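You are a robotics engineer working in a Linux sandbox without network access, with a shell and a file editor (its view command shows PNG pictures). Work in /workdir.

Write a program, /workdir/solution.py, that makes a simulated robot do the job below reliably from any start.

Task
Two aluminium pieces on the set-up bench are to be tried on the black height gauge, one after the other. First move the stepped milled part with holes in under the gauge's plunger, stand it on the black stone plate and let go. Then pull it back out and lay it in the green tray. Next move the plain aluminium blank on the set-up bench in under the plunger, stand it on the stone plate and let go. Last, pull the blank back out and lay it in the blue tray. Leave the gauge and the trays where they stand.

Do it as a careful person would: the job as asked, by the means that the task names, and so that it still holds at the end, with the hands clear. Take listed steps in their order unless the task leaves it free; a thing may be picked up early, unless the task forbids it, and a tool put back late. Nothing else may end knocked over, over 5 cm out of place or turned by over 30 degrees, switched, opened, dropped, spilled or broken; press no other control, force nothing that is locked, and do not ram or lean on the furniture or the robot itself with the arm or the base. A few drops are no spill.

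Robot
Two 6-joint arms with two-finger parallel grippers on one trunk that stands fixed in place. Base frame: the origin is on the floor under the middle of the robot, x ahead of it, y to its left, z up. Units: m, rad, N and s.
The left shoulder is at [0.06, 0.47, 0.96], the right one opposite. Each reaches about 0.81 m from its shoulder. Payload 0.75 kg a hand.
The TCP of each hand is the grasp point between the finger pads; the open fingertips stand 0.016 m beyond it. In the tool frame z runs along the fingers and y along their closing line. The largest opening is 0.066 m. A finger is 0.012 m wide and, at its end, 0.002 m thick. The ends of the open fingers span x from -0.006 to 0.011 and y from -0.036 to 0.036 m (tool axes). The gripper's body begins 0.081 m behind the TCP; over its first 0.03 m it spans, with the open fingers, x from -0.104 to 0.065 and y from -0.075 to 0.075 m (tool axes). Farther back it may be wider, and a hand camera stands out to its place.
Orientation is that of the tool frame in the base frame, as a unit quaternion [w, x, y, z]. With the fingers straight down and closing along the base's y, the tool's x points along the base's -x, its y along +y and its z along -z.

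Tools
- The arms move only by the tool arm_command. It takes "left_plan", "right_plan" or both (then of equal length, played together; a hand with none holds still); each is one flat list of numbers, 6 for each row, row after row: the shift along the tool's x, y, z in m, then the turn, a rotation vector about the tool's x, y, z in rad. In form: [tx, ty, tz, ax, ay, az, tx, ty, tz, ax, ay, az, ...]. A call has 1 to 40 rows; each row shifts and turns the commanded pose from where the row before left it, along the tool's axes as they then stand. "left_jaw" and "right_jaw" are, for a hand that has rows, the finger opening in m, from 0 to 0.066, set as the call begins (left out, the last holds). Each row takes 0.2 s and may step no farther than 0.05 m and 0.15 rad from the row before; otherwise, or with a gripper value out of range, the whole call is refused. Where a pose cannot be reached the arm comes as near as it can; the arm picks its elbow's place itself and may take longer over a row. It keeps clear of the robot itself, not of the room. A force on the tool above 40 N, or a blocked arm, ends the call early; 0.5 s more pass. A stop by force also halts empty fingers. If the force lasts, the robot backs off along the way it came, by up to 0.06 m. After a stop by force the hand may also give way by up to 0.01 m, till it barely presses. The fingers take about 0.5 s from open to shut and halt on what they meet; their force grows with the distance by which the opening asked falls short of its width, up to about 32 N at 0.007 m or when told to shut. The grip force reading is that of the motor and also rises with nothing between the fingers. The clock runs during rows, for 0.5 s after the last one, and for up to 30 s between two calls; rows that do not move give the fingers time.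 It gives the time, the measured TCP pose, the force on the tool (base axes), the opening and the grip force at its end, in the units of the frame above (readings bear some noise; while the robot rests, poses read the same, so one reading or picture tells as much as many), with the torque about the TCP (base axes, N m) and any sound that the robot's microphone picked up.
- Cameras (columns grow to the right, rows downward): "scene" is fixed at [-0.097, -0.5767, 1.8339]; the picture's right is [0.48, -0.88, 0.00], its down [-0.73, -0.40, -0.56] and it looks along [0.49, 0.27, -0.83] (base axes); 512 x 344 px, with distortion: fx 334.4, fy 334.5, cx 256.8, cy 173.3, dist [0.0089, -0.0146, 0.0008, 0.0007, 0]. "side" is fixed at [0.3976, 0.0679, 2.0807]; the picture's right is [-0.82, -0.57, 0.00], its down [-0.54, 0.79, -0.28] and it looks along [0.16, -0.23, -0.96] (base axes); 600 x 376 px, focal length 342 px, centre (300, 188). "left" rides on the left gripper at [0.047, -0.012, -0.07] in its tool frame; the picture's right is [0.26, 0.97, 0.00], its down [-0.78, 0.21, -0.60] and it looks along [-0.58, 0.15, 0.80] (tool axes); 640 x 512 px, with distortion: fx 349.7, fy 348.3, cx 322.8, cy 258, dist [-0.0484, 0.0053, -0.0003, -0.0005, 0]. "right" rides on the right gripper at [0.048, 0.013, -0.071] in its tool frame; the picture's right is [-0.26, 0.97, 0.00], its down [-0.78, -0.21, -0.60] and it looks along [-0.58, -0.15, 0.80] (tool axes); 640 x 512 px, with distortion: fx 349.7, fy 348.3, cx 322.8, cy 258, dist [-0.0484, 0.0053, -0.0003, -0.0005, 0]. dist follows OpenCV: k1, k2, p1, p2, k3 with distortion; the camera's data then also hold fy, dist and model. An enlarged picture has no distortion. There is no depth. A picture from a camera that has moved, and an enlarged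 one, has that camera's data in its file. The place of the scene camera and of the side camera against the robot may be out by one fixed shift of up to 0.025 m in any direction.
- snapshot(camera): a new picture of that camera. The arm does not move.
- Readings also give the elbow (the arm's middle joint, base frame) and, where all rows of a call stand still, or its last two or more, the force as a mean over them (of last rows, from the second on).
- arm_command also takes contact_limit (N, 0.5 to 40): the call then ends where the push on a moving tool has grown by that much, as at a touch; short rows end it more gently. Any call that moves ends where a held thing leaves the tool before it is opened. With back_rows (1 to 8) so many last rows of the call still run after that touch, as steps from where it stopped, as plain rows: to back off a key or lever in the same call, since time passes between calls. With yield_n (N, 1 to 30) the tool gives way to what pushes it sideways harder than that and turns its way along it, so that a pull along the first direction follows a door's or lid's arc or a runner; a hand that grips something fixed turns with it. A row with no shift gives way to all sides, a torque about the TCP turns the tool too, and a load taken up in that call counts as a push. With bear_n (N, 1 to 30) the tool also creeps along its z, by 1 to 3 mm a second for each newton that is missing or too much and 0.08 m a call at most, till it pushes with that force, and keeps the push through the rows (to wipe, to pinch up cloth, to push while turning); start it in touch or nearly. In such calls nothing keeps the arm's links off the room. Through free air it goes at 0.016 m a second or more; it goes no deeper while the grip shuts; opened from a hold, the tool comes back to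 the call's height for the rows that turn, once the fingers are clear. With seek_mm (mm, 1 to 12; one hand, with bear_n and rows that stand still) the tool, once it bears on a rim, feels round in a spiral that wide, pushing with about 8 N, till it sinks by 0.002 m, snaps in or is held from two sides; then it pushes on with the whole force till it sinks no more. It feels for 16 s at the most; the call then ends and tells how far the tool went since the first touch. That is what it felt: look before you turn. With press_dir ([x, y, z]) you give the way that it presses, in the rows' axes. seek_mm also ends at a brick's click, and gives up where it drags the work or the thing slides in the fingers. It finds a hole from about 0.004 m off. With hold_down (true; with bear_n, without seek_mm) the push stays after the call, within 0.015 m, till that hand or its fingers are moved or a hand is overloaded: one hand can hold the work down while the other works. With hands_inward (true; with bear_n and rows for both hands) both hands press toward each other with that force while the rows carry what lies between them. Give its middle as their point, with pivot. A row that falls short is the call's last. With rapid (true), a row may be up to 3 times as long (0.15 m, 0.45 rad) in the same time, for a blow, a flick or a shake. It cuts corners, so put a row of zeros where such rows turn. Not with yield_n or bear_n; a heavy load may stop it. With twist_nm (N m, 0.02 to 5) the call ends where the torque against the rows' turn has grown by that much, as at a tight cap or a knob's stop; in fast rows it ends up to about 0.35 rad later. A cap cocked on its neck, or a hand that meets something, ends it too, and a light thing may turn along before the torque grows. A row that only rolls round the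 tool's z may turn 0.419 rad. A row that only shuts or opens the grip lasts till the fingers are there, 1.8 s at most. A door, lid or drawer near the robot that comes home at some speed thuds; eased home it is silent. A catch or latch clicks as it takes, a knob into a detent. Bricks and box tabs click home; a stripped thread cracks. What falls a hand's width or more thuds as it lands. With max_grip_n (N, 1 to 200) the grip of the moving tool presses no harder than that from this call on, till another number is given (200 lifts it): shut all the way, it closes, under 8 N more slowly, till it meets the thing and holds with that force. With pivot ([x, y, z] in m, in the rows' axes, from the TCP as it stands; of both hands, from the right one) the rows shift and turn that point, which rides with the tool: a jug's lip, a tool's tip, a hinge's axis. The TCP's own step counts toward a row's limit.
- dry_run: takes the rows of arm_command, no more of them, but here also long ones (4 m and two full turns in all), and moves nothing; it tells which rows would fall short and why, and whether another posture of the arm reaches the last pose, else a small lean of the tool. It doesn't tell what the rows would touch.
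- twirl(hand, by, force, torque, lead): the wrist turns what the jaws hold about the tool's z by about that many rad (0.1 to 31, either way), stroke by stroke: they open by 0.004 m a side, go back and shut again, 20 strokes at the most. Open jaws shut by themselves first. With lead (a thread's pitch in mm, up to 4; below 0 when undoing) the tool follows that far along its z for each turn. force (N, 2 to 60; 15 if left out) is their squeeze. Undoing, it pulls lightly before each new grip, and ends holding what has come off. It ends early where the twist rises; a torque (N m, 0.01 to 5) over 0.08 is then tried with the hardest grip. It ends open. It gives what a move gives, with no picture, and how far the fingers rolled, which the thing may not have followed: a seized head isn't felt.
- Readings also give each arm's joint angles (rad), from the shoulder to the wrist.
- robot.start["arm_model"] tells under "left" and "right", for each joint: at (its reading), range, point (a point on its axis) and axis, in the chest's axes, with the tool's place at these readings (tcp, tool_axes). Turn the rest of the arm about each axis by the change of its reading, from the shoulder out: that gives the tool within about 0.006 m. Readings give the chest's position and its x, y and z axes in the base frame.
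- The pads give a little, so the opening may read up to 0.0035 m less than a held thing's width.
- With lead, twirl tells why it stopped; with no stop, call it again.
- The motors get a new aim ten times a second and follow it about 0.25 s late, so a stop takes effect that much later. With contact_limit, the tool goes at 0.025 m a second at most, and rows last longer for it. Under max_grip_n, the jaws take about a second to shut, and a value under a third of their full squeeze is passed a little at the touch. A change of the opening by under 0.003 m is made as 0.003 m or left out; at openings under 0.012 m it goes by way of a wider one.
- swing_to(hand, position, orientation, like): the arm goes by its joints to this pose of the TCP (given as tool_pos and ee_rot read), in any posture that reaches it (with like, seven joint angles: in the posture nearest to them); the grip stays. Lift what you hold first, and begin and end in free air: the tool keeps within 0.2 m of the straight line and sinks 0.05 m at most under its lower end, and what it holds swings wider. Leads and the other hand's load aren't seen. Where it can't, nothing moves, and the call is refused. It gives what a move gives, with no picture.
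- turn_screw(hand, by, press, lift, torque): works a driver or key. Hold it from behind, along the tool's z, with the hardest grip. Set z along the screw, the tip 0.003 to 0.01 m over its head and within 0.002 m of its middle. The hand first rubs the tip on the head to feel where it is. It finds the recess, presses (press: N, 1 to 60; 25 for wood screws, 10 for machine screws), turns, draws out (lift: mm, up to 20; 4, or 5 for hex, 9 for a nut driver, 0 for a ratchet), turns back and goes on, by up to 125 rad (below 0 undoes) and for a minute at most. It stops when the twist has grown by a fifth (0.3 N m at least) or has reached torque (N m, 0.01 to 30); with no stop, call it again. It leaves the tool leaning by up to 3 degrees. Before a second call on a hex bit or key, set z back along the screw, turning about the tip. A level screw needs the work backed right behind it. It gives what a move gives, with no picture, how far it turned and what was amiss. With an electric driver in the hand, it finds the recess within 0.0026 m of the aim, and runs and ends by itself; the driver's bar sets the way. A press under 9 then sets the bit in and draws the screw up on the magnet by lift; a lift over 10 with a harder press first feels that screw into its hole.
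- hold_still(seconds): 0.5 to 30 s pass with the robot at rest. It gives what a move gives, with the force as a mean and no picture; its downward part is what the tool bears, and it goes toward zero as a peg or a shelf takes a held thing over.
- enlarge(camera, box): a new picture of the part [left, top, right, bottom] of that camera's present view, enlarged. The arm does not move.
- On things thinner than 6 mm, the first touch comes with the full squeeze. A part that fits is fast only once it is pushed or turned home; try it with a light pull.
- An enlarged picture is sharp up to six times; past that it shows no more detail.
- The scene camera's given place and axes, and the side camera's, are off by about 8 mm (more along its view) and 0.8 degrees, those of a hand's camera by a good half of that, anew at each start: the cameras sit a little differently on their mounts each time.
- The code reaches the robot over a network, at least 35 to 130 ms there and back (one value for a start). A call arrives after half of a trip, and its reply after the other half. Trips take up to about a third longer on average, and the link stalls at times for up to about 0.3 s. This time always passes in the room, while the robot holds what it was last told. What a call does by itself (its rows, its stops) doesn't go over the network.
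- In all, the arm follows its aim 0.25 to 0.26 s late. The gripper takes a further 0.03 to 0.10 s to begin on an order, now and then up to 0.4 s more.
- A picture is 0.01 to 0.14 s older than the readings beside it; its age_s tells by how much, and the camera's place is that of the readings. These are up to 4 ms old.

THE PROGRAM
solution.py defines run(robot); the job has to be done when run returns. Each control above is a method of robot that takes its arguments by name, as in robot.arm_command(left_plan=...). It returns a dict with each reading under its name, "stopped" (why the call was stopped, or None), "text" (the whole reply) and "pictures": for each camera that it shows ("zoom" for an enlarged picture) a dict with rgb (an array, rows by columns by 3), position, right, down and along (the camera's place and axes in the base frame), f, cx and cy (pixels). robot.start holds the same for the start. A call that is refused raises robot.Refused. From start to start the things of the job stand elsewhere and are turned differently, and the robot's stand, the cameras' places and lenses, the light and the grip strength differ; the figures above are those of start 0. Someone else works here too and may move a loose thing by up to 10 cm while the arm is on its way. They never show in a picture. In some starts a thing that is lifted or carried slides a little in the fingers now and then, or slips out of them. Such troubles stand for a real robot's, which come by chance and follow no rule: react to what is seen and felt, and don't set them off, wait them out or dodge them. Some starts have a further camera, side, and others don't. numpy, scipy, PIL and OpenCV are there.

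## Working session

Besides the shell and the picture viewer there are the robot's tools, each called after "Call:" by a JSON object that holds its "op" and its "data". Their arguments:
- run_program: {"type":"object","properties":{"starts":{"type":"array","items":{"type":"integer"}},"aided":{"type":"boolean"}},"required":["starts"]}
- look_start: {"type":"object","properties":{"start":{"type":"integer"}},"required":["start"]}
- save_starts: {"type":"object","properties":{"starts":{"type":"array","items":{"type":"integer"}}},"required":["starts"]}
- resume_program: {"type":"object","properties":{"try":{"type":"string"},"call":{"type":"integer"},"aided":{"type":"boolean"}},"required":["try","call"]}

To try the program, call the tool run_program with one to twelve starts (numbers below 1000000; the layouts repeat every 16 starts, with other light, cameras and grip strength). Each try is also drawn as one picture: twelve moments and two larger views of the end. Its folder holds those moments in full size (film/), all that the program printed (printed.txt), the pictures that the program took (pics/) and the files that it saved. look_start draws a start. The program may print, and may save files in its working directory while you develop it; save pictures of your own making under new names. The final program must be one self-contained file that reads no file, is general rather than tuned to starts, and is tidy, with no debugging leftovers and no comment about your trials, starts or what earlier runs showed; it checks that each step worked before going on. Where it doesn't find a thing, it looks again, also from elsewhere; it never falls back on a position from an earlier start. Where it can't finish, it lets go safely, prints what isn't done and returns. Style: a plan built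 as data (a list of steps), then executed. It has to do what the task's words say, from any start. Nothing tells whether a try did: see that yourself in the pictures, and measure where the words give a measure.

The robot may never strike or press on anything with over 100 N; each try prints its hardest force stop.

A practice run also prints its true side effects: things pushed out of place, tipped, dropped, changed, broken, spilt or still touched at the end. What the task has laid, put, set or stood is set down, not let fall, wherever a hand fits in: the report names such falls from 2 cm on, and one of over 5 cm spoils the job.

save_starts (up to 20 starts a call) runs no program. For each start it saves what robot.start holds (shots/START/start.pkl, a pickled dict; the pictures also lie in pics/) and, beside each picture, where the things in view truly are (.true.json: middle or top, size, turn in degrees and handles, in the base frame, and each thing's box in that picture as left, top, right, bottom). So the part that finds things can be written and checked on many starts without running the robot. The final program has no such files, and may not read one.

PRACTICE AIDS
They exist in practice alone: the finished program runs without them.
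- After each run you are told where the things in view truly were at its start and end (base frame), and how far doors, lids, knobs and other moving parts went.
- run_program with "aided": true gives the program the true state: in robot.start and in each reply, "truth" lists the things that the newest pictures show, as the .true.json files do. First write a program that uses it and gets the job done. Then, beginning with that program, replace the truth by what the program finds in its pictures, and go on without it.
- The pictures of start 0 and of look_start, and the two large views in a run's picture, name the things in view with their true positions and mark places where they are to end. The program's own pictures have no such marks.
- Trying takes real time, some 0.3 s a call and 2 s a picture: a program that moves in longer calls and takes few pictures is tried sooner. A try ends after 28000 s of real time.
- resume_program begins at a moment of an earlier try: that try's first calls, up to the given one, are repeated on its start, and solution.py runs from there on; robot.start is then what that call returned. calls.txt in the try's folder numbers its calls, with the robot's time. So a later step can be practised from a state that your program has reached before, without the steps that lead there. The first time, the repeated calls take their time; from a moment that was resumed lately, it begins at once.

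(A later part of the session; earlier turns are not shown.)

Call:
{"op": "run_program", "data": {"starts": [100,101,102,103,104,105,106,107,108,109,112,113]}}

```text
start 100: the program ran to its end; ended at 730 s after 277 calls; force stops 1, the hardest at 40 N; side effects: none; picture: runs/038_start100/film.png
truly, at the start (base frame, m): milled part middle [0.61, -0.266, 0.873], turned -180.0 degrees; gauge plate top [0.62, 0.009, 0.89], turned -90.0 degrees; green parts tray top [0.604, 0.413, 0.854], turned -168.0 degrees; aluminium blank middle [0.577, -0.511, 0.87], turned -77.0 degrees; blue blank tray top [0.64, -0.216, 0.854], turned -90.0 degrees; start button middle [-0.025, -0.648, 1.105], slid to -0.0 (shut 0.0, open 0.004); vise clamp switch middle [-0.042, -0.641, 1.19], turned to -45.0 degrees (shut -45.0, open 45.0); main switch middle [-0.042, -0.641, 1.285], turned to 45.0 degrees (shut -45.0, open 45.0); stop button middle [-0.095, -0.648, 1.105], slid to -0.0 (shut 0.0, open 0.004); emergency stop button middle [-0.095, -0.628, 1.02], slid to 0.0 (shut 0.0, open 0.008); gauge plunger middle [0.62, 0.009, 1.081], slid to -0.0 (shut 0.0, open 0.07); work light switch middle [-0.148, -0.641, 1.19], turned to 45.0 degrees (shut -45.0, open 45.0); reset button middle [-0.165, -0.648, 1.105], slid to -0.0 (shut 0.0, open 0.004); height gauge middle [0.62, 0.044, 0.995], turned -90.0 degrees; program switch middle [-0.148, -0.641, 1.285], turned to -45.0 degrees (shut -45.0, open 45.0)
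truly, at the end (base frame, m): milled part middle [0.606, 0.415, 0.873], turned -154.0 degrees; gauge plate top [0.62, 0.009, 0.89], turned -90.0 degrees; green parts tray top [0.604, 0.413, 0.854], turned -168.0 degrees; aluminium blank middle [0.643, -0.219, 0.874], turned -31.0 degrees; blue blank tray top [0.64, -0.216, 0.854], turned -90.0 degrees; green parts tray middle [0.604, 0.413, 0.861], turned -168.0 degrees; start button middle [-0.025, -0.648, 1.105], slid to -0.0 (shut 0.0, open 0.004); vise clamp switch middle [-0.042, -0.641, 1.19], turned to -45.0 degrees (shut -45.0, open 45.0)
truly, parts that move: start button slides from 0 (shut) to 4 (open) mm: -0 at the start, -0 to -0 on the way, -0 at the end; vise clamp switch turns from -45 (shut) to 45 (open) degrees: -45 at the start, -45 to -45 on the way, -45 at the end; main switch turns from -45 (shut) to 45 (open) degrees: 45 at the start, 45 to 45 on the way, 45 at the end; stop button slides from 0 (shut) to 4 (open) mm: -0 at the start, -0 to -0 on the way, -0 at the end; emergency stop button slides from 0 (shut) to 8 (open) mm: 0 at the start, 0 to 0 on the way, 0 at the end; gauge plunger slides from 0 (shut) to 70 (open) mm: -0 at the start, -0 to 27.6 on the way, -0 at the end; work light switch turns from -45 (shut) to 45 (open) degrees: 45 at the start, 45 to 45 on the way, 45 at the end; reset button slides from 0 (shut) to 4 (open) mm: -0 at the start, -0 to -0 on the way, -0 at the end
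Done: bring the arms to rest
Done: find the gauge, the trays and the pieces
Done: stand the milled part on the stone plate
Done: move the milled part in under the plunger and let go
Done: pull the milled part back out
Done: lay the milled part in the green tray
Done: stand the blank on the stone plate
Done: move the blank in under the plunger and let go
Done: pull the blank back out
Done: lay the blank in the blue tray
Done: take the hands clear

start 101: the program ran to its end; ended at 600 s after 217 calls; force stops 2, the hardest at 40 N; side effects: none; picture: runs/038_start101/film.png
truly, at the start (base frame, m): milled part middle [0.559, -0.3, 0.873], turned 180.0 degrees; gauge plate top [0.569, -0.025, 0.89], turned -90.0 degrees; green parts tray top [0.599, 0.262, 0.854], turned -88.0 degrees; aluminium blank middle [0.597, -0.447, 0.87], turned 35.0 degrees; blue blank tray top [0.589, -0.25, 0.854], turned -90.0 degrees; gauge plunger middle [0.569, -0.025, 1.081], slid to -0.0 (shut 0.0, open 0.07); gauge data button middle [0.569, -0.043, 1.044], slid to -0.0 (shut 0.0, open 0.002); height gauge middle [0.569, 0.01, 0.995], turned -90.0 degrees; blue blank tray middle [0.589, -0.25, 0.861], turned -90.0 degrees; green parts tray middle [0.599, 0.262, 0.861], turned -88.0 degrees
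truly, at the end (base frame, m): milled part middle [0.551, -0.029, 0.909], turned 144.0 degrees; gauge plate top [0.537, -0.013, 0.89], turned -98.0 degrees; green parts tray top [0.599, 0.262, 0.854], turned -88.0 degrees; aluminium blank middle [0.597, -0.447, 0.87], turned 35.0 degrees; blue blank tray top [0.589, -0.25, 0.854], turned -90.0 degrees; blue blank tray middle [0.589, -0.25, 0.861], turned -90.0 degrees; green parts tray middle [0.599, 0.262, 0.861], turned -88.0 degrees
truly, parts that move: gauge plunger slides from 0 (shut) to 70 (open) mm: -0 at the start, -0 to 30.9 on the way, -0 at the end; gauge data button slides from 0 (shut) to 2 (open) mm: -0 at the start, -0 to -0 on the way, -0 at the end; bench vise right jaw slides from 0 (shut) to 6 (open) mm: 0 at the start, 0 to 0 on the way, 0 at the end; bench vise left jaw slides from 0 (shut) to 6 (open) mm: 0 at the start, 0 to 0 on the way, 0 at the end; parts scale tare button slides from 0 (shut) to 2 (open) mm: -0 at the start, -0 to -0 on the way, -0 at the end
Done: bring the arms to rest
Done: find the gauge, the trays and the pieces
Done: stand the milled part on the stone plate
Done: move the milled part in under the plunger and let go
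Setback: the right arm was held up: stopped in row 26 (right hand): the force on the tool passed its limit at 40 N (the readings are from after the stop); the commanded pose is now the measured one
Setback: the right arm was held up: stopped in row 16 (right hand): the force on the tool passed its limit at 40 N (the readings are from after the stop); the commanded pose is now the measured one
Not done: pull the milled part back out; lay the milled part in the green tray; stand the blank on the stone plate; move the blank in under the plunger and let go; pull the blank back out; lay the blank in the blue tray

start 102: the program ran to its end; ended at 1015 s after 347 calls; force stops 0; side effects: none; picture: runs/038_start102/film.png
truly, at the start (base frame, m): milled part middle [0.66, -0.198, 0.873], turned 180.0 degrees; gauge plate top [0.67, 0.077, 0.89], turned -90.0 degrees; green parts tray top [0.647, 0.454, 0.854], turned 175.0 degrees; aluminium blank middle [0.606, -0.421, 0.87], turned 2.0 degrees; blue blank tray top [0.69, -0.148, 0.854], turned -90.0 degrees; start button middle [0.025, -0.598, 1.105], slid to -0.0 (shut 0.0, open 0.004); vise clamp switch middle [0.008, -0.591, 1.19], turned to -45.0 degrees (shut -45.0, open 45.0); main switch middle [0.008, -0.591, 1.285], turned to 45.0 degrees (shut -45.0, open 45.0); stop button middle [-0.045, -0.598, 1.105], slid to -0.0 (shut 0.0, open 0.004); emergency stop button middle [-0.045, -0.578, 1.02], slid to 0.0 (shut 0.0, open 0.008); work light switch middle [-0.098, -0.59, 1.19], turned to 45.0 degrees (shut -45.0, open 45.0); reset button middle [-0.115, -0.598, 1.105], slid to -0.0 (shut 0.0, open 0.004); program switch middle [-0.098, -0.59, 1.285], turned to -45.0 degrees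 (shut -45.0, open 45.0); gauge plunger middle [0.67, 0.077, 1.081], slid to -0.0 (shut 0.0, open 0.07); height gauge middle [0.67, 0.112, 0.995], turned -90.0 degrees
truly, at the end (base frame, m): milled part middle [0.654, 0.457, 0.873], turned 145.0 degrees; gauge plate top [0.67, 0.076, 0.89], turned -90.0 degrees; green parts tray top [0.647, 0.454, 0.854], turned 175.0 degrees; aluminium blank middle [0.713, -0.149, 0.874], turned -41.0 degrees; blue blank tray top [0.69, -0.148, 0.854], turned -90.0 degrees; start button middle [0.025, -0.598, 1.105], slid to -0.0 (shut 0.0, open 0.004); vise clamp switch middle [0.008, -0.591, 1.19], turned to -45.0 degrees (shut -45.0, open 45.0); green parts tray middle [0.647, 0.454, 0.861], turned 175.0 degrees; main switch middle [0.008, -0.591, 1.285], turned to 45.0 degrees (shut -45.0, open 45.0); stop button middle [-0.045, -0.598, 1.105], slid to -0.0 (shut 0.0, open 0.004); emergency stop button middle [-0.045, -0.578, 1.02], slid to 0.0 (shut 0.0, open 0.008)
truly, parts that move: start button slides from 0 (shut) to 4 (open) mm: -0 at the start, -0 to -0 on the way, -0 at the end; vise clamp switch turns from -45 (shut) to 45 (open) degrees: -45 at the start, -45 to -45 on the way, -45 at the end; main switch turns from -45 (shut) to 45 (open) degrees: 45 at the start, 45 to 45 on the way, 45 at the end; stop button slides from 0 (shut) to 4 (open) mm: -0 at the start, -0 to -0 on the way, -0 at the end; emergency stop button slides from 0 (shut) to 8 (open) mm: 0 at the start, 0 to 0 on the way, 0 at the end; work light switch turns from -45 (shut) to 45 (open) degrees: 45 at the start, 45 to 45 on the way, 45 at the end; reset button slides from 0 (shut) to 4 (open) mm: -0 at the start, -0 to -0 on the way,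 -0 at the end; program switch turns from -45 (shut) to 45 (open) degrees: -45 at the start, -45 to -45 on the way, -45 at the end
Done: bring the arms to rest
Done: find the gauge, the trays and the pieces
Done: stand the milled part on the stone plate
Setback: the milled part had to be stood before the plunger again
Done: move the milled part in under the plunger and let go
Done: pull the milled part back out
Done: lay the milled part in the green tray
Done: stand the blank on the stone plate
Done: move the blank in under the plunger and let go
Done: pull the blank back out
Done: lay the blank in the blue tray
Done: take the hands clear

start 103: the program ran to its end; ended at 837 s after 293 calls; force stops 0; side effects: none; picture: runs/038_start103/film.png
truly, at the start (base frame, m): milled part middle [0.628, -0.15, 0.873], turned 180.0 degrees; gauge plate top [0.638, 0.125, 0.89], turned -90.0 degrees; green parts tray top [0.658, 0.42, 0.854], turned -90.0 degrees; aluminium blank middle [0.675, -0.326, 0.87], turned 21.0 degrees; blue blank tray top [0.658, -0.1, 0.854], turned -90.0 degrees; gauge plunger middle [0.638, 0.125, 1.081], slid to -0.0 (shut 0.0, open 0.07); gauge data button middle [0.638, 0.107, 1.044], slid to -0.0 (shut 0.0, open 0.002); emergency stop button middle [-0.045, -0.578, 1.02], slid to 0.0 (shut 0.0, open 0.008); main switch middle [0.008, -0.591, 1.285], turned to 45.0 degrees (shut -45.0, open 45.0); height gauge middle [0.638, 0.16, 0.995], turned -90.0 degrees
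truly, at the end (base frame, m): milled part middle [0.66, 0.422, 0.873], turned -60.0 degrees; gauge plate top [0.638, 0.125, 0.89], turned -90.0 degrees; green parts tray top [0.658, 0.42, 0.854], turned -90.0 degrees; aluminium blank middle [0.616, -0.053, 0.874], turned 66.0 degrees; blue blank tray top [0.658, -0.1, 0.854], turned -90.0 degrees; green parts tray middle [0.658, 0.42, 0.861], turned -90.0 degrees; main switch middle [0.008, -0.591, 1.285], turned to 45.0 degrees (shut -45.0, open 45.0); emergency stop button middle [-0.045, -0.578, 1.02], slid to 0.0 (shut 0.0, open 0.008); gauge plunger middle [0.638, 0.125, 1.081], slid to -0.0 (shut 0.0, open 0.07)
truly, parts that move: gauge plunger slides from 0 (shut) to 70 (open) mm: -0 at the start, -0 to 27.6 on the way, -0 at the end; gauge data button slides from 0 (shut) to 2 (open) mm: -0 at the start, -0 to -0 on the way, -0 at the end; emergency stop button slides from 0 (shut) to 8 (open) mm: 0 at the start, 0 to 0 on the way, 0 at the end; main switch turns from -45 (shut) to 45 (open) degrees: 45 at the start, 45 to 45 on the way, 45 at the end; bench vise right jaw slides from 0 (shut) to 6 (open) mm: 0 at the start, 0 to 0 on the way, 0 at the end; bench vise left jaw slides from 0 (shut) to 6 (open) mm: 0 at the start, 0 to 0 on the way, 0 at the end; bench vise lever turns from -35 (shut) to 35 (open) degrees: 35 at the start, 35 to 35 on the way, 35 at the end
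Done: bring the arms to rest
Done: find the gauge, the trays and the pieces
Done: stand the milled part on the stone plate
Done: move the milled part in under the plunger and let go
Done: pull the milled part back out
Done: lay the milled part in the green tray
Done: stand the blank on the stone plate
Done: move the blank in under the plunger and let go
Done: pull the blank back out
Done: lay the blank in the blue tray
Done: take the hands clear

start 104: the program ran to its end; ended at 801 s after 283 calls; force stops 0; side effects: none; picture: runs/038_start104/film.png
truly, at the start (base frame, m): milled part middle [0.638, -0.2, 0.873], turned -180.0 degrees; gauge plate top [0.648, 0.075, 0.89], turned -90.0 degrees; green parts tray top [0.64, 0.417, 0.854], turned 104.0 degrees; aluminium blank middle [0.636, -0.46, 0.87], turned 66.0 degrees; blue blank tray top [0.668, -0.15, 0.854], turned -90.0 degrees; gauge plunger middle [0.648, 0.075, 1.081], slid to -0.0 (shut 0.0, open 0.07); blue blank tray middle [0.668, -0.15, 0.861], turned -90.0 degrees; height gauge middle [0.648, 0.11, 0.995], turned -90.0 degrees
truly, at the end (base frame, m): milled part middle [0.645, 0.416, 0.873], turned -153.0 degrees; gauge plate top [0.647, 0.075, 0.89], turned -90.0 degrees; green parts tray top [0.64, 0.417, 0.854], turned 104.0 degrees; aluminium blank middle [0.689, -0.15, 0.874], turned 84.0 degrees; blue blank tray top [0.668, -0.15, 0.854], turned -90.0 degrees; green parts tray middle [0.64, 0.417, 0.861], turned 104.0 degrees; start button middle [-0.025, -0.648, 1.105], slid to -0.0 (shut 0.0, open 0.004); vise clamp switch middle [-0.042, -0.641, 1.19], turned to -45.0 degrees (shut -45.0, open 45.0)
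truly, parts that move: gauge plunger slides from 0 (shut) to 70 (open) mm: -0 at the start, -0 to 34.2 on the way, -0 at the end; bench vise right jaw slides from 0 (shut) to 6 (open) mm: 0 at the start, 0 to 0 on the way, 0 at the end; bench vise lever turns from -35 (shut) to 35 (open) degrees: 35 at the start, 35 to 35 on the way, 35 at the end; start button slides from 0 (shut) to 4 (open) mm: -0 at the start, -0 to -0 on the way, -0 at the end; vise clamp switch turns from -45 (shut) to 45 (open) degrees: -45 at the start, -45 to -45 on the way, -45 at the end; gauge data button slides from 0 (shut) to 2 (open) mm: -0 at the start, -0 to -0 on the way, -0 at the end; bench vise left jaw slides from 0 (shut) to 6 (open) mm: 0 at the start, 0 to 0 on the way, 0 at the end; parts scale tare button slides from 0 (shut) to 2 (open) mm: -0 at the start, -0 to -0 on the way, -0 at the end
Done: bring the arms to rest
Done: find the gauge, the trays and the pieces
Done: stand the milled part on the stone plate
Done: move the milled part in under the plunger and let go
Done: pull the milled part back out
Done: lay the milled part in the green tray
Done: stand the blank on the stone plate
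Done: move the blank in under the plunger and let go
Done: pull the blank back out
Done: lay the blank in the blue tray
Done: take the hands clear

start 105: the program ran to its end; ended at 287 s after 109 calls; force stops 0; side effects: none; picture: runs/038_start105/film.png
truly, at the start (base frame, m): milled part middle [0.644, -0.2, 0.873], turned -180.0 degrees; gauge plate top [0.654, 0.075, 0.89], turned -90.0 degrees; green parts tray top [0.609, 0.405, 0.854], turned 81.0 degrees; aluminium blank middle [0.665, -0.463, 0.87], turned 53.0 degrees; blue blank tray top [0.674, -0.15, 0.854], turned -90.0 degrees; start button middle [-0.025, -0.648, 1.105], slid to -0.0 (shut 0.0, open 0.004); vise clamp switch middle [-0.042, -0.641, 1.19], turned to -45.0 degrees (shut -45.0, open 45.0); emergency stop button middle [-0.095, -0.628, 1.02], slid to 0.0 (shut 0.0, open 0.008); gauge plunger middle [0.654, 0.075, 1.081], slid to -0.0 (shut 0.0, open 0.07); height gauge middle [0.654, 0.11, 0.995], turned -90.0 degrees
truly, at the end (base frame, m): milled part middle [0.679, 0.097, 0.909], turned 150.0 degrees; gauge plate top [0.654, 0.075, 0.89], turned -90.0 degrees; green parts tray top [0.609, 0.405, 0.854], turned 81.0 degrees; aluminium blank middle [0.665, -0.463, 0.87], turned 53.0 degrees; blue blank tray top [0.674, -0.15, 0.854], turned -90.0 degrees; green parts tray middle [0.609, 0.405, 0.861], turned 81.0 degrees; start button middle [-0.025, -0.648, 1.105], slid to -0.0 (shut 0.0, open 0.004); vise clamp switch middle [-0.042, -0.641, 1.19], turned to -45.0 degrees (shut -45.0, open 45.0)
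truly, parts that move: start button slides from 0 (shut) to 4 (open) mm: -0 at the start, -0 to -0 on the way, -0 at the end; vise clamp switch turns from -45 (shut) to 45 (open) degrees: -45 at the start, -45 to -45 on the way, -45 at the end; emergency stop button slides from 0 (shut) to 8 (open) mm: 0 at the start, 0 to 0 on the way, 0 at the end; gauge plunger slides from 0 (shut) to 70 (open) mm: -0 at the start, -0 to 31.6 on the way, -0 at the end; gauge data button slides from 0 (shut) to 2 (open) mm: -0 at the start, -0 to -0 on the way, -0 at the end; bench vise right jaw slides from 0 (shut) to 6 (open) mm: 0 at the start, 0 to 0 on the way, 0 at the end; bench vise left jaw slides from 0 (shut) to 6 (open) mm: 0 at the start, 0 to 0 on the way, 0 at the end; bench vise lever turns from -35 (shut) to 35 (open) degrees: 35 at the start, 35 to 35 on the way, 35 at the end
Done: bring the arms to rest
Done: find the gauge, the trays and the pieces
Done: stand the milled part on the stone plate
Setback: the milled part is out of reach
Setback: the milled part is out of reach
Setback: the milled part is out of reach
Setback: the milled part is out of reach
Not done: move the milled part in under the plunger and let go; pull the milled part back out; lay the milled part in the green tray; stand the blank on the stone plate; move the blank in under the plunger and let go; pull the blank back out; lay the blank in the blue tray

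start 106: the program ran to its end; ended at 768 s after 304 calls; force stops 3, the hardest at 40 N; side effects: none; picture: runs/038_start106/film.png
truly, at the start (base frame, m): milled part middle [0.61, -0.285, 0.873], turned -180.0 degrees; gauge plate top [0.62, -0.01, 0.89], turned -90.0 degrees; green parts tray top [0.64, 0.285, 0.854], turned -90.0 degrees; aluminium blank middle [0.587, -0.48, 0.87], turned -143.0 degrees; blue blank tray top [0.64, -0.235, 0.854], turned -90.0 degrees; gauge plunger middle [0.62, -0.01, 1.081], slid to -0.0 (shut 0.0, open 0.07); height gauge middle [0.62, 0.025, 0.995], turned -90.0 degrees; blue blank tray middle [0.64, -0.235, 0.861], turned -90.0 degrees
truly, at the end (base frame, m): milled part middle [0.641, 0.285, 0.873], turned -166.0 degrees; gauge plate top [0.617, -0.011, 0.89], turned -91.0 degrees; green parts tray top [0.641, 0.285, 0.854], turned -90.0 degrees; aluminium blank middle [0.641, -0.235, 0.874], turned -90.0 degrees; blue blank tray top [0.64, -0.235, 0.854], turned -90.0 degrees; green parts tray middle [0.641, 0.285, 0.861], turned -90.0 degrees; start button middle [-0.025, -0.648, 1.105], slid to -0.0 (shut 0.0, open 0.004); vise clamp switch middle [-0.042, -0.641, 1.19], turned to -45.0 degrees (shut -45.0, open 45.0); blue blank tray middle [0.64, -0.235, 0.861], turned -90.0 degrees
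truly, parts that move: gauge plunger slides from 0 (shut) to 70 (open) mm: -0 at the start, -0 to 28.8 on the way, -0 at the end; start button slides from 0 (shut) to 4 (open) mm: -0 at the start, -0 to -0 on the way, -0 at the end; vise clamp switch turns from -45 (shut) to 45 (open) degrees: -45 at the start, -45 to -45 on the way, -45 at the end; gauge data button slides from 0 (shut) to 2 (open) mm: -0 at the start, -0 to -0 on the way, -0 at the end; bench vise right jaw slides from 0 (shut) to 6 (open) mm: 0 at the start, 0 to 0 on the way, 0 at the end; bench vise lever turns from -35 (shut) to 35 (open) degrees: 35 at the start, 35 to 35 on the way, 35 at the end; bench vise left jaw slides from 0 (shut) to 6 (open) mm: 0 at the start, 0 to 0 on the way, 0 at the end; parts scale tare button slides from 0 (shut) to 2 (open) mm: -0 at the start, -0 to -0 on the way, -0 at the end
Done: bring the arms to rest
Done: find the gauge, the trays and the pieces
Done: stand the milled part on the stone plate
Setback: the left arm was held up: stopped in row 7 (left hand): the force on the tool passed its limit at 40 N (the readings are from after the stop); the commanded pose is now the measured one
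Done: move the milled part in under the plunger and let go
Done: pull the milled part back out
Done: lay the milled part in the green tray
Done: stand the blank on the stone plate
Done: move the blank in under the plunger and let go
Done: pull the blank back out
Done: lay the blank in the blue tray
Done: take the hands clear

start 107: the program ran to its end; ended at 691 s after 266 calls; force stops 0; side effects: none; picture: runs/038_start107/film.png
truly, at the start (base frame, m): milled part middle [0.572, -0.3, 0.873], turned 180.0 degrees; gauge plate top [0.582, -0.025, 0.89], turned -90.0 degrees; green parts tray top [0.602, 0.27, 0.854], turned -90.0 degrees; aluminium blank middle [0.616, -0.469, 0.87], turned -10.0 degrees; blue blank tray top [0.602, -0.25, 0.854], turned -90.0 degrees; gauge plunger middle [0.582, -0.025, 1.081], slid to -0.0 (shut 0.0, open 0.07); height gauge middle [0.582, 0.01, 0.995], turned -90.0 degrees; blue blank tray middle [0.602, -0.25, 0.861], turned -90.0 degrees; green parts tray middle [0.602, 0.27, 0.861], turned -90.0 degrees
truly, at the end (base frame, m): milled part middle [0.603, 0.272, 0.873], turned -166.0 degrees; gauge plate top [0.581, -0.025, 0.89], turned -90.0 degrees; green parts tray top [0.602, 0.269, 0.854], turned -90.0 degrees; aluminium blank middle [0.603, -0.253, 0.874], turned 0.0 degrees; blue blank tray top [0.602, -0.25, 0.854], turned -90.0 degrees; green parts tray middle [0.602, 0.269, 0.861], turned -90.0 degrees; blue blank tray middle [0.602, -0.25, 0.861], turned -90.0 degrees
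truly, parts that move: gauge plunger slides from 0 (shut) to 70 (open) mm: -0 at the start, -0 to 35.8 on the way, -0 at the end; gauge data button slides from 0 (shut) to 2 (open) mm: -0 at the start, -0 to -0 on the way, -0 at the end; bench vise right jaw slides from 0 (shut) to 6 (open) mm: 0 at the start, 0 to 0 on the way, 0 at the end; bench vise left jaw slides from 0 (shut) to 6 (open) mm: 0 at the start, 0 to 0 on the way, 0 at the end; bench vise lever turns from -35 (shut) to 35 (open) degrees: 35 at the start, 35 to 35 on the way, 35 at the end; parts scale tare button slides from 0 (shut) to 2 (open) mm: -0 at the start, -0 to -0 on the way, -0 at the end
Done: bring the arms to rest
Done: find the gauge, the trays and the pieces
Done: stand the milled part on the stone plate
Done: move the milled part in under the plunger and let go
Done: pull the milled part back out
Done: lay the milled part in the green tray
Done: stand the blank on the stone plate
Done: move the blank in under the plunger and let go
Done: pull the blank back out
Done: lay the blank in the blue tray
Done: take the hands clear

start 108: the program ran to its end; ended at 964 s after 332 calls; force stops 1, the hardest at 40 N; side effects: none; picture: runs/038_start108/film.png
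truly, at the start (base frame, m): milled part middle [0.578, -0.2, 0.873], turned 180.0 degrees; gauge plate top [0.588, 0.075, 0.89], turned -90.0 degrees; green parts tray top [0.611, 0.377, 0.854], turned -94.0 degrees; aluminium blank middle [0.566, -0.44, 0.87], turned 1.0 degrees; blue blank tray top [0.608, -0.15, 0.854], turned -90.0 degrees; gauge plunger middle [0.588, 0.075, 1.081], slid to -0.0 (shut 0.0, open 0.07); start button middle [-0.025, -0.648, 1.105], slid to -0.0 (shut 0.0, open 0.004); height gauge middle [0.588, 0.11, 0.995], turned -90.0 degrees; vise clamp switch middle [-0.042, -0.64, 1.19], turned to -45.0 degrees (shut -45.0, open 45.0); stop button middle [-0.095, -0.648, 1.105], slid to -0.0 (shut 0.0, open 0.004); emergency stop button middle [-0.095, -0.628, 1.02], slid to 0.0 (shut 0.0, open 0.008); main switch middle [-0.042, -0.64, 1.285], turned to 45.0 degrees (shut -45.0, open 45.0)
truly, at the end (base frame, m): milled part middle [0.616, 0.381, 0.873], turned -156.0 degrees; gauge plate top [0.587, 0.075, 0.89], turned -90.0 degrees; green parts tray top [0.611, 0.376, 0.854], turned -95.0 degrees; aluminium blank middle [0.611, -0.127, 0.874], turned -15.0 degrees; blue blank tray top [0.608, -0.15, 0.854], turned -90.0 degrees; green parts tray middle [0.611, 0.376, 0.861], turned -95.0 degrees; vise clamp switch middle [-0.042, -0.64, 1.19], turned to -45.0 degrees (shut -45.0, open 45.0)
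truly, parts that move: gauge plunger slides from 0 (shut) to 70 (open) mm: -0 at the start, -0 to 34.9 on the way, -0 at the end; start button slides from 0 (shut) to 4 (open) mm: -0 at the start, -0 to -0 on the way, -0 at the end; vise clamp switch turns from -45 (shut) to 45 (open) degrees: -45 at the start, -45 to -45 on the way, -45 at the end; stop button slides from 0 (shut) to 4 (open) mm: -0 at the start, -0 to -0 on the way, -0 at the end; emergency stop button slides from 0 (shut) to 8 (open) mm: 0 at the start, 0 to 0 on the way, 0 at the end; main switch turns from -45 (shut) to 45 (open) degrees: 45 at the start, 45 to 45 on the way, 45 at the end; bench vise right jaw slides from 0 (shut) to 6 (open) mm: 0 at the start, 0 to 0 on the way, 0 at the end; bench vise lever turns from -35 (shut) to 35 (open) degrees: 35 at the start, 35 to 35 on the way, 35 at the end
Done: bring the arms to rest
Done: find the gauge, the trays and the pieces
Setback: the right arm was held up: stopped in row 1 (right hand): the force on the tool passed its limit at 40 N (the readings are from after the stop); the commanded pose is now the measured one
Done: stand the milled part on the stone plate
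Done: move the milled part in under the plunger and let go
Done: pull the milled part back out
Done: lay the milled part in the green tray
Setback: the right arm was held up: stopped in row 4 (right hand): the held thing left the tool; the commanded pose is now the measured one
Done: stand the blank on the stone plate
Done: move the blank in under the plunger and let go
Done: pull the blank back out
Done: lay the blank in the blue tray
Done: take the hands clear

start 109: the program ran to its end; ended at 708 s after 265 calls; force stops 0; side effects: none; picture: runs/038_start109/film.png
truly, at the start (base frame, m): milled part middle [0.61, -0.313, 0.873], turned -180.0 degrees; gauge plate top [0.62, -0.038, 0.89], turned -90.0 degrees; green parts tray top [0.613, 0.316, 0.854], turned 163.0 degrees; aluminium blank middle [0.662, -0.474, 0.87], turned 167.0 degrees; blue blank tray top [0.64, -0.263, 0.854], turned -90.0 degrees; start button middle [-0.025, -0.648, 1.105], slid to -0.0 (shut 0.0, open 0.004); gauge plunger middle [0.62, -0.038, 1.081], slid to -0.0 (shut 0.0, open 0.07); vise clamp switch middle [-0.042, -0.641, 1.19], turned to -45.0 degrees (shut -45.0, open 45.0); gauge data button middle [0.62, -0.056, 1.044], slid to -0.0 (shut 0.0, open 0.002); height gauge middle [0.62, -0.003, 0.995], turned -90.0 degrees; stop button middle [-0.095, -0.648, 1.105], slid to -0.0 (shut 0.0, open 0.004); emergency stop button middle [-0.095, -0.628, 1.02], slid to 0.0 (shut 0.0, open 0.008); main switch middle [-0.042, -0.641, 1.285], turned to 45.0 degrees (shut -45.0, open 45.0); reset button middle [-0.165, -0.648, 1.105], slid to -0.0 (shut 0.0, open 0.004)
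truly, at the end (base frame, m): milled part middle [0.612, 0.318, 0.873], turned -167.0 degrees; gauge plate top [0.621, -0.039, 0.89], turned -90.0 degrees; green parts tray top [0.613, 0.316, 0.854], turned 163.0 degrees; aluminium blank middle [0.641, -0.264, 0.874], turned 172.0 degrees; blue blank tray top [0.64, -0.263, 0.854], turned -90.0 degrees; green parts tray middle [0.613, 0.316, 0.861], turned 163.0 degrees; start button middle [-0.025, -0.648, 1.105], slid to -0.0 (shut 0.0, open 0.004); blue blank tray middle [0.64, -0.263, 0.861], turned -90.0 degrees; vise clamp switch middle [-0.042, -0.641, 1.19], turned to -45.0 degrees (shut -45.0, open 45.0)
truly, parts that move: start button slides from 0 (shut) to 4 (open) mm: -0 at the start, -0 to -0 on the way, -0 at the end; gauge plunger slides from 0 (shut) to 70 (open) mm: -0 at the start, -0 to 23.9 on the way, -0 at the end; vise clamp switch turns from -45 (shut) to 45 (open) degrees: -45 at the start, -45 to -45 on the way, -45 at the end; gauge data button slides from 0 (shut) to 2 (open) mm: -0 at the start, -0 to -0 on the way, -0 at the end; stop button slides from 0 (shut) to 4 (open) mm: -0 at the start, -0 to -0 on the way, -0 at the end; emergency stop button slides from 0 (shut) to 8 (open) mm: 0 at the start, 0 to 0 on the way, 0 at the end; main switch turns from -45 (shut) to 45 (open) degrees: 45 at the start, 45 to 45 on the way, 45 at the end; reset button slides from 0 (shut) to 4 (open) mm: -0 at the start, -0 to -0 on the way, -0 at the end
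Done: bring the arms to rest
Done: find the gauge, the trays and the pieces
Done: stand the milled part on the stone plate
Done: move the milled part in under the plunger and let go
Done: pull the milled part back out
Done: lay the milled part in the green tray
Done: stand the blank on the stone plate
Done: move the blank in under the plunger and let go
Done: pull the blank back out
Done: lay the blank in the blue tray
Done: take the hands clear

start 112: the program ran to its end; ended at 632 s after 250 calls; force stops 0; side effects: none; picture: runs/038_start112/film.png
truly, at the start (base frame, m): milled part middle [0.622, -0.45, 0.873], turned 180.0 degrees; gauge plate top [0.632, -0.175, 0.89], turned -90.0 degrees; green parts tray top [0.647, 0.144, 0.854], turned -177.0 degrees; aluminium blank middle [0.635, -0.707, 0.87], turned 8.0 degrees; blue blank tray top [0.652, -0.4, 0.854], turned -90.0 degrees; blue blank tray middle [0.652, -0.4, 0.861], turned -90.0 degrees; gauge plunger middle [0.632, -0.175, 1.081], slid to -0.0 (shut 0.0, open 0.07); height gauge middle [0.632, -0.14, 0.995], turned -90.0 degrees
truly, at the end (base frame, m): milled part middle [0.601, 0.097, 0.873], turned 124.0 degrees; gauge plate top [0.632, -0.175, 0.89], turned -90.0 degrees; green parts tray top [0.647, 0.144, 0.854], turned -177.0 degrees; aluminium blank middle [0.653, -0.402, 0.874], turned 60.0 degrees; blue blank tray top [0.652, -0.4, 0.854], turned -90.0 degrees; blue blank tray middle [0.652, -0.4, 0.861], turned -90.0 degrees; gauge plunger middle [0.632, -0.175, 1.081], slid to -0.0 (shut 0.0, open 0.07)
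truly, parts that move: gauge plunger slides from 0 (shut) to 70 (open) mm: -0 at the start, -0 to 30 on the way, -0 at the end; gauge data button slides from 0 (shut) to 2 (open) mm: -0 at the start, -0 to -0 on the way, -0 at the end; bench vise right jaw slides from 0 (shut) to 6 (open) mm: 0 at the start, 0 to 0 on the way, 0 at the end; bench vise left jaw slides from 0 (shut) to 6 (open) mm: 0 at the start, 0 to 0 on the way, 0 at the end; bench vise lever turns from -35 (shut) to 35 (open) degrees: 35 at the start, 35 to 35 on the way, 35 at the end; parts scale tare button slides from 0 (shut) to 2 (open) mm: -0 at the start, -0 to -0 on the way, -0 at the end
Done: bring the arms to rest
Done: find the gauge, the trays and the pieces
Done: stand the milled part on the stone plate
Done: move the milled part in under the plunger and let go
Done: pull the milled part back out
Done: lay the milled part in the green tray
Done: stand the blank on the stone plate
Done: move the blank in under the plunger and let go
Done: pull the blank back out
Done: lay the blank in the blue tray
Done: take the hands clear

start 113: the program ran to its end; ended at 737 s after 282 calls; force stops 0; side effects: none; picture: runs/038_start113/film.png
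truly, at the start (base frame, m): milled part middle [0.61, -0.343, 0.873], turned 180.0 degrees; gauge plate top [0.62, -0.068, 0.89], turned -90.0 degrees; green parts tray top [0.604, 0.265, 0.854], turned 84.0 degrees; aluminium blank middle [0.547, -0.514, 0.87], turned 38.0 degrees; blue blank tray top [0.64, -0.293, 0.854], turned -90.0 degrees; start button middle [-0.025, -0.698, 1.105], slid to -0.0 (shut 0.0, open 0.004); vise clamp switch middle [-0.042, -0.69, 1.19], turned to -45.0 degrees (shut -45.0, open 45.0); emergency stop button middle [-0.095, -0.678, 1.02], slid to 0.0 (shut 0.0, open 0.008); gauge plunger middle [0.62, -0.068, 1.081], slid to -0.0 (shut 0.0, open 0.07); height gauge middle [0.62, -0.033, 0.995], turned -90.0 degrees
truly, at the end (base frame, m): milled part middle [0.602, 0.266, 0.873], turned -156.0 degrees; gauge plate top [0.62, -0.068, 0.89], turned -90.0 degrees; green parts tray top [0.604, 0.265, 0.854], turned 84.0 degrees; aluminium blank middle [0.639, -0.296, 0.874], turned 75.0 degrees; blue blank tray top [0.64, -0.293, 0.854], turned -90.0 degrees; green parts tray middle [0.604, 0.265, 0.861], turned 84.0 degrees; blue blank tray middle [0.64, -0.293, 0.861], turned -90.0 degrees; start button middle [-0.025, -0.698, 1.105], slid to -0.0 (shut 0.0, open 0.004)
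truly, parts that move: start button slides from 0 (shut) to 4 (open) mm: -0 at the start, -0 to -0 on the way, -0 at the end; vise clamp switch turns from -45 (shut) to 45 (open) degrees: -45 at the start, -45 to -45 on the way, -45 at the end; emergency stop button slides from 0 (shut) to 8 (open) mm: 0 at the start, 0 to 0 on the way, 0 at the end; gauge plunger slides from 0 (shut) to 70 (open) mm: -0 at the start, -0 to 32.7 on the way, -0 at the end; bench vise lever turns from -35 (shut) to 35 (open) degrees: 35 at the start, 35 to 35 on the way, 35 at the end; bench vise right jaw slides from 0 (shut) to 6 (open) mm: 0 at the start, 0 to 0 on the way, 0 at the end; gauge data button slides from 0 (shut) to 2 (open) mm: -0 at the start, -0 to -0 on the way, -0 at the end; bench vise left jaw slides from 0 (shut) to 6 (open) mm: 0 at the start, 0 to 0 on the way, 0 at the end
Done: bring the arms to rest
Done: find the gauge, the trays and the pieces
Done: stand the milled part on the stone plate
Done: move the milled part in under the plunger and let go
Done: pull the milled part back out
Done: lay the milled part in the green tray
Done: stand the blank on the stone plate
Done: move the blank in under the plunger and let go
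Done: pull the blank back out
Done: lay the blank in the blue tray
Done: take the hands clear
```

View /workdir/runs/038_start101/film.png

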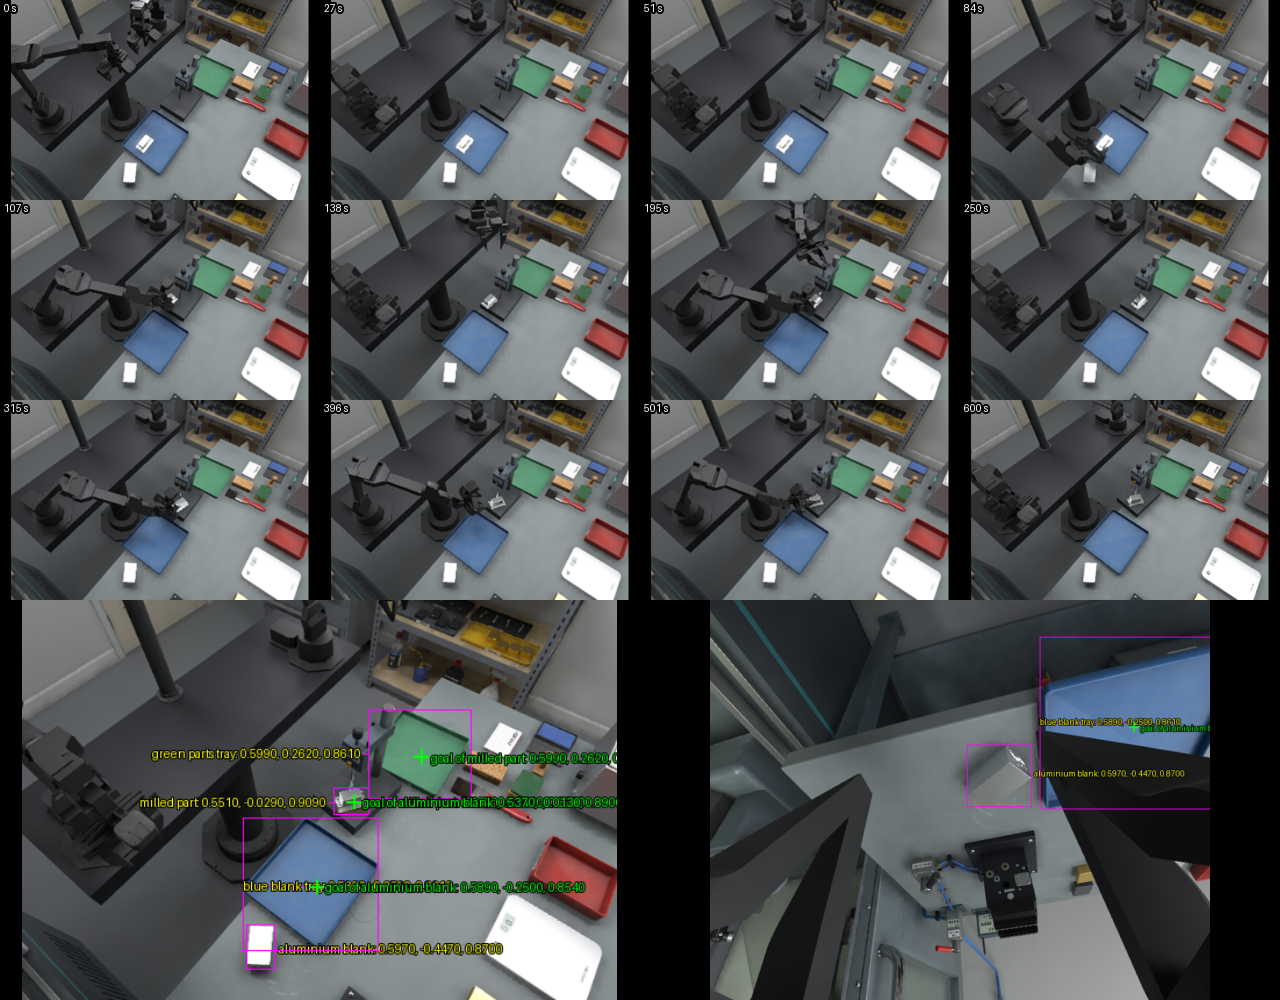

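```bash
cd /workdir; sed -n '75,125p' runs/038_start101/calls.txt | cut -c1-110; ls runs/038_start101/pics | grep png | tr '\n' ' '; cat pv.py
```

```text
75 163.6 s arm_command
76 167.8 s arm_command
77 175.0 s arm_command
78 175.1 s snapshot
79 180.0 s arm_command
80 182.2 s arm_command
81 182.3 s snapshot
82 184.4 s arm_command
83 187.0 s arm_command
84 188.7 s arm_command
85 193.1 s arm_command
86 193.2 s snapshot
87 195.0 s arm_command
88 200.2 s arm_command
89 201.8 s arm_command
90 203.9 s arm_command
91 207.5 s arm_command
92 210.7 s arm_command
93 213.8 s arm_command
94 216.0 s arm_command
95 221.0 s arm_command
96 225.3 s arm_command
97 233.9 s arm_command
98 236.3 s arm_command
99 241.2 s arm_command
100 241.3 s snapshot
101 250.4 s arm_command
102 259.0 s arm_command
103 259.1 s snapshot
104 265.3 s arm_command
105 267.9 s arm_command
106 269.6 s arm_command
107 269.8 s snapshot
108 273.7 s arm_command
109 273.8 s snapshot
110 283.5 s arm_command
111 285.7 s arm_command
112 294.4 s arm_command
113 295.2 s arm_command
114 297.6 s arm_command
115 299.3 s arm_command
116 299.5 s snapshot
117 302.1 s arm_command
118 305.6 s arm_command
119 307.2 s arm_command
120 315.4 s arm_command
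121 315.6 s snapshot
122 318.4 s arm_command
123 324.2 s arm_command
124 325.0 s swing_to
125 326.6 s arm_command
000_left.png 000_right.png 000_scene.png 000_side.png 011_zoom.png 012_zoom.png 013_zoom.png 014_zoom.png 015_zoom.png 016_zoom.png 017_zoom.png 018_zoom.png 019_zoom.png 020_zoom.png 021_zoom.png 022_zoom.png 023_zoom.png 024_zoom.png 026_zoom.png 027_zoom.png 028_zoom.png 029_zoom.png 030_zoom.png 031_zoom.png 032_zoom.png 033_zoom.png 034_zoom.png 035_zoom.png 036_zoom.png 038_zoom.png 039_zoom.png 041_zoom.png 045_right.png 047_right.png 050_right.png 054_right.png 069_right.png 079_right.png 084_left.png 086_left.png 088_left.png 093_left.png 101_right.png 104_right.png 110_right.png 128_right.png 132_left.png 137_left.png 139_left.png 148_right.png 154_right.png 165_right.png 169_right.png 175_right.png 189_right.png 192_right.png 198_right.png 210_right.png 212_right.png 216_right.png 223_right.png 236_right.png 238_right.png 241_right.png 247_right.png 260_right.png # pv.py RUN cols width call... : raw pictures by call number
import cv2,sys,glob,pickle,numpy as np
st,calls=pickle.load(open(glob.glob(f'runs/{sys.argv[1]}*')[0]+'/calls.pkl','rb')); cols,w=int(sys.argv[2]),int(sys.argv[3]); ims=[]
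for a in sys.argv[4:]:
    for name,p in calls[int(a)-1][2]['pictures'].items():
        im=p['rgb'][:,:,::-1]
        if name in('left','right'): im=im[::-1,::-1]
        h=int(w*.8); k=min(w/im.shape[1],h/im.shape[0]); im=cv2.resize(im,None,fx=k,fy=k,interpolation=cv2.INTER_AREA if k<1 else cv2.INTER_CUBIC)
        o=np.zeros((h,w,3),np.uint8); o[:im.shape[0],:im.shape[1]]=im[:h,:w]; cv2.putText(o,a+' '+name,(4,16),0,.55,(0,255,255),1); ims.append(o)
while len(ims)%cols: ims.append(ims[0]*0)
cv2.imwrite('v/a.png',np.vstack([np.hstack(ims[i:i+cols]) for i in range(0,len(ims),cols)]))
```

```bash
cd /workdir; cat > pf.py <<'E'
# pf.py RUN cols width name... : saved pictures of a final run
import cv2,sys,glob,numpy as np
d=glob.glob(f'runs/{sys.argv[1]}*')[0]; cols,w=int(sys.argv[2]),int(sys.argv[3]); ims=[]
for a in sys.argv[4:]:
    f=glob.glob(f'{d}/pics/{int(a):03d}_*.png')[0]; im=cv2.imread(f)
    if 'zoom' not in f: im=im[::-1,::-1]
    h=int(w*.8); k=min(w/im.shape[1],h/im.shape[0]); im=cv2.resize(im,None,fx=k,fy=k,interpolation=cv2.INTER_AREA if k<1 else cv2.INTER_CUBIC)
    o=np.zeros((h,w,3),np.uint8); o[:im.shape[0],:im.shape[1]]=im[:h,:w]; cv2.putText(o,f.split('/')[-1][:-4],(4,16),0,.55,(0,255,255),1); ims.append(o)
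while len(ims)%cols: ims.append(ims[0]*0)
cv2.imwrite('v/a.png',np.vstack([np.hstack(ims[i:i+cols]) for i in range(0,len(ims),cols)]))
E
python3 pf.py 038_start101 3 460 110 128 148 154 165 169 175 189 192; grep -n snapshot runs/038_start101/calls.txt | tail -22 | cut -d: -f2 | tr '\n' ';'; head -c 600 runs/038_start101/pics/154_right.json
```

```text
86 193.2 s snapshot;100 241.3 s snapshot;103 259.1 s snapshot;107 269.8 s snapshot;109 273.8 s snapshot;116 299.5 s snapshot;121 315.6 s snapshot;131 343.8 s snapshot;134 353.1 s snapshot;140 365.8 s snapshot;152 402.1 s snapshot;155 413.6 s snapshot;160 425.4 s snapshot;171 463.4 s snapshot;173 466.2 s snapshot;176 478.0 s snapshot;183 491.2 s snapshot;194 527.6 s snapshot;196 530.6 s snapshot;199 542.3 s snapshot;205 554.7 s snapshot;216 591.6 s snapshot;{"position": [0.5352, -0.14, 0.9281], "right": [-0.88, 0.43, 0.2018], "down": [0.1854, -0.0799, 0.9794], "along": [0.4372, 0.8993, -0.0094], "f": 349.7, "cx": 322.8, "cy": 258.0, "fy": 348.3, "dist": [-0.0484, 0.0053, -0.0003, -0.0005, 0], "model": "radial", "age_s": 0.122}
```

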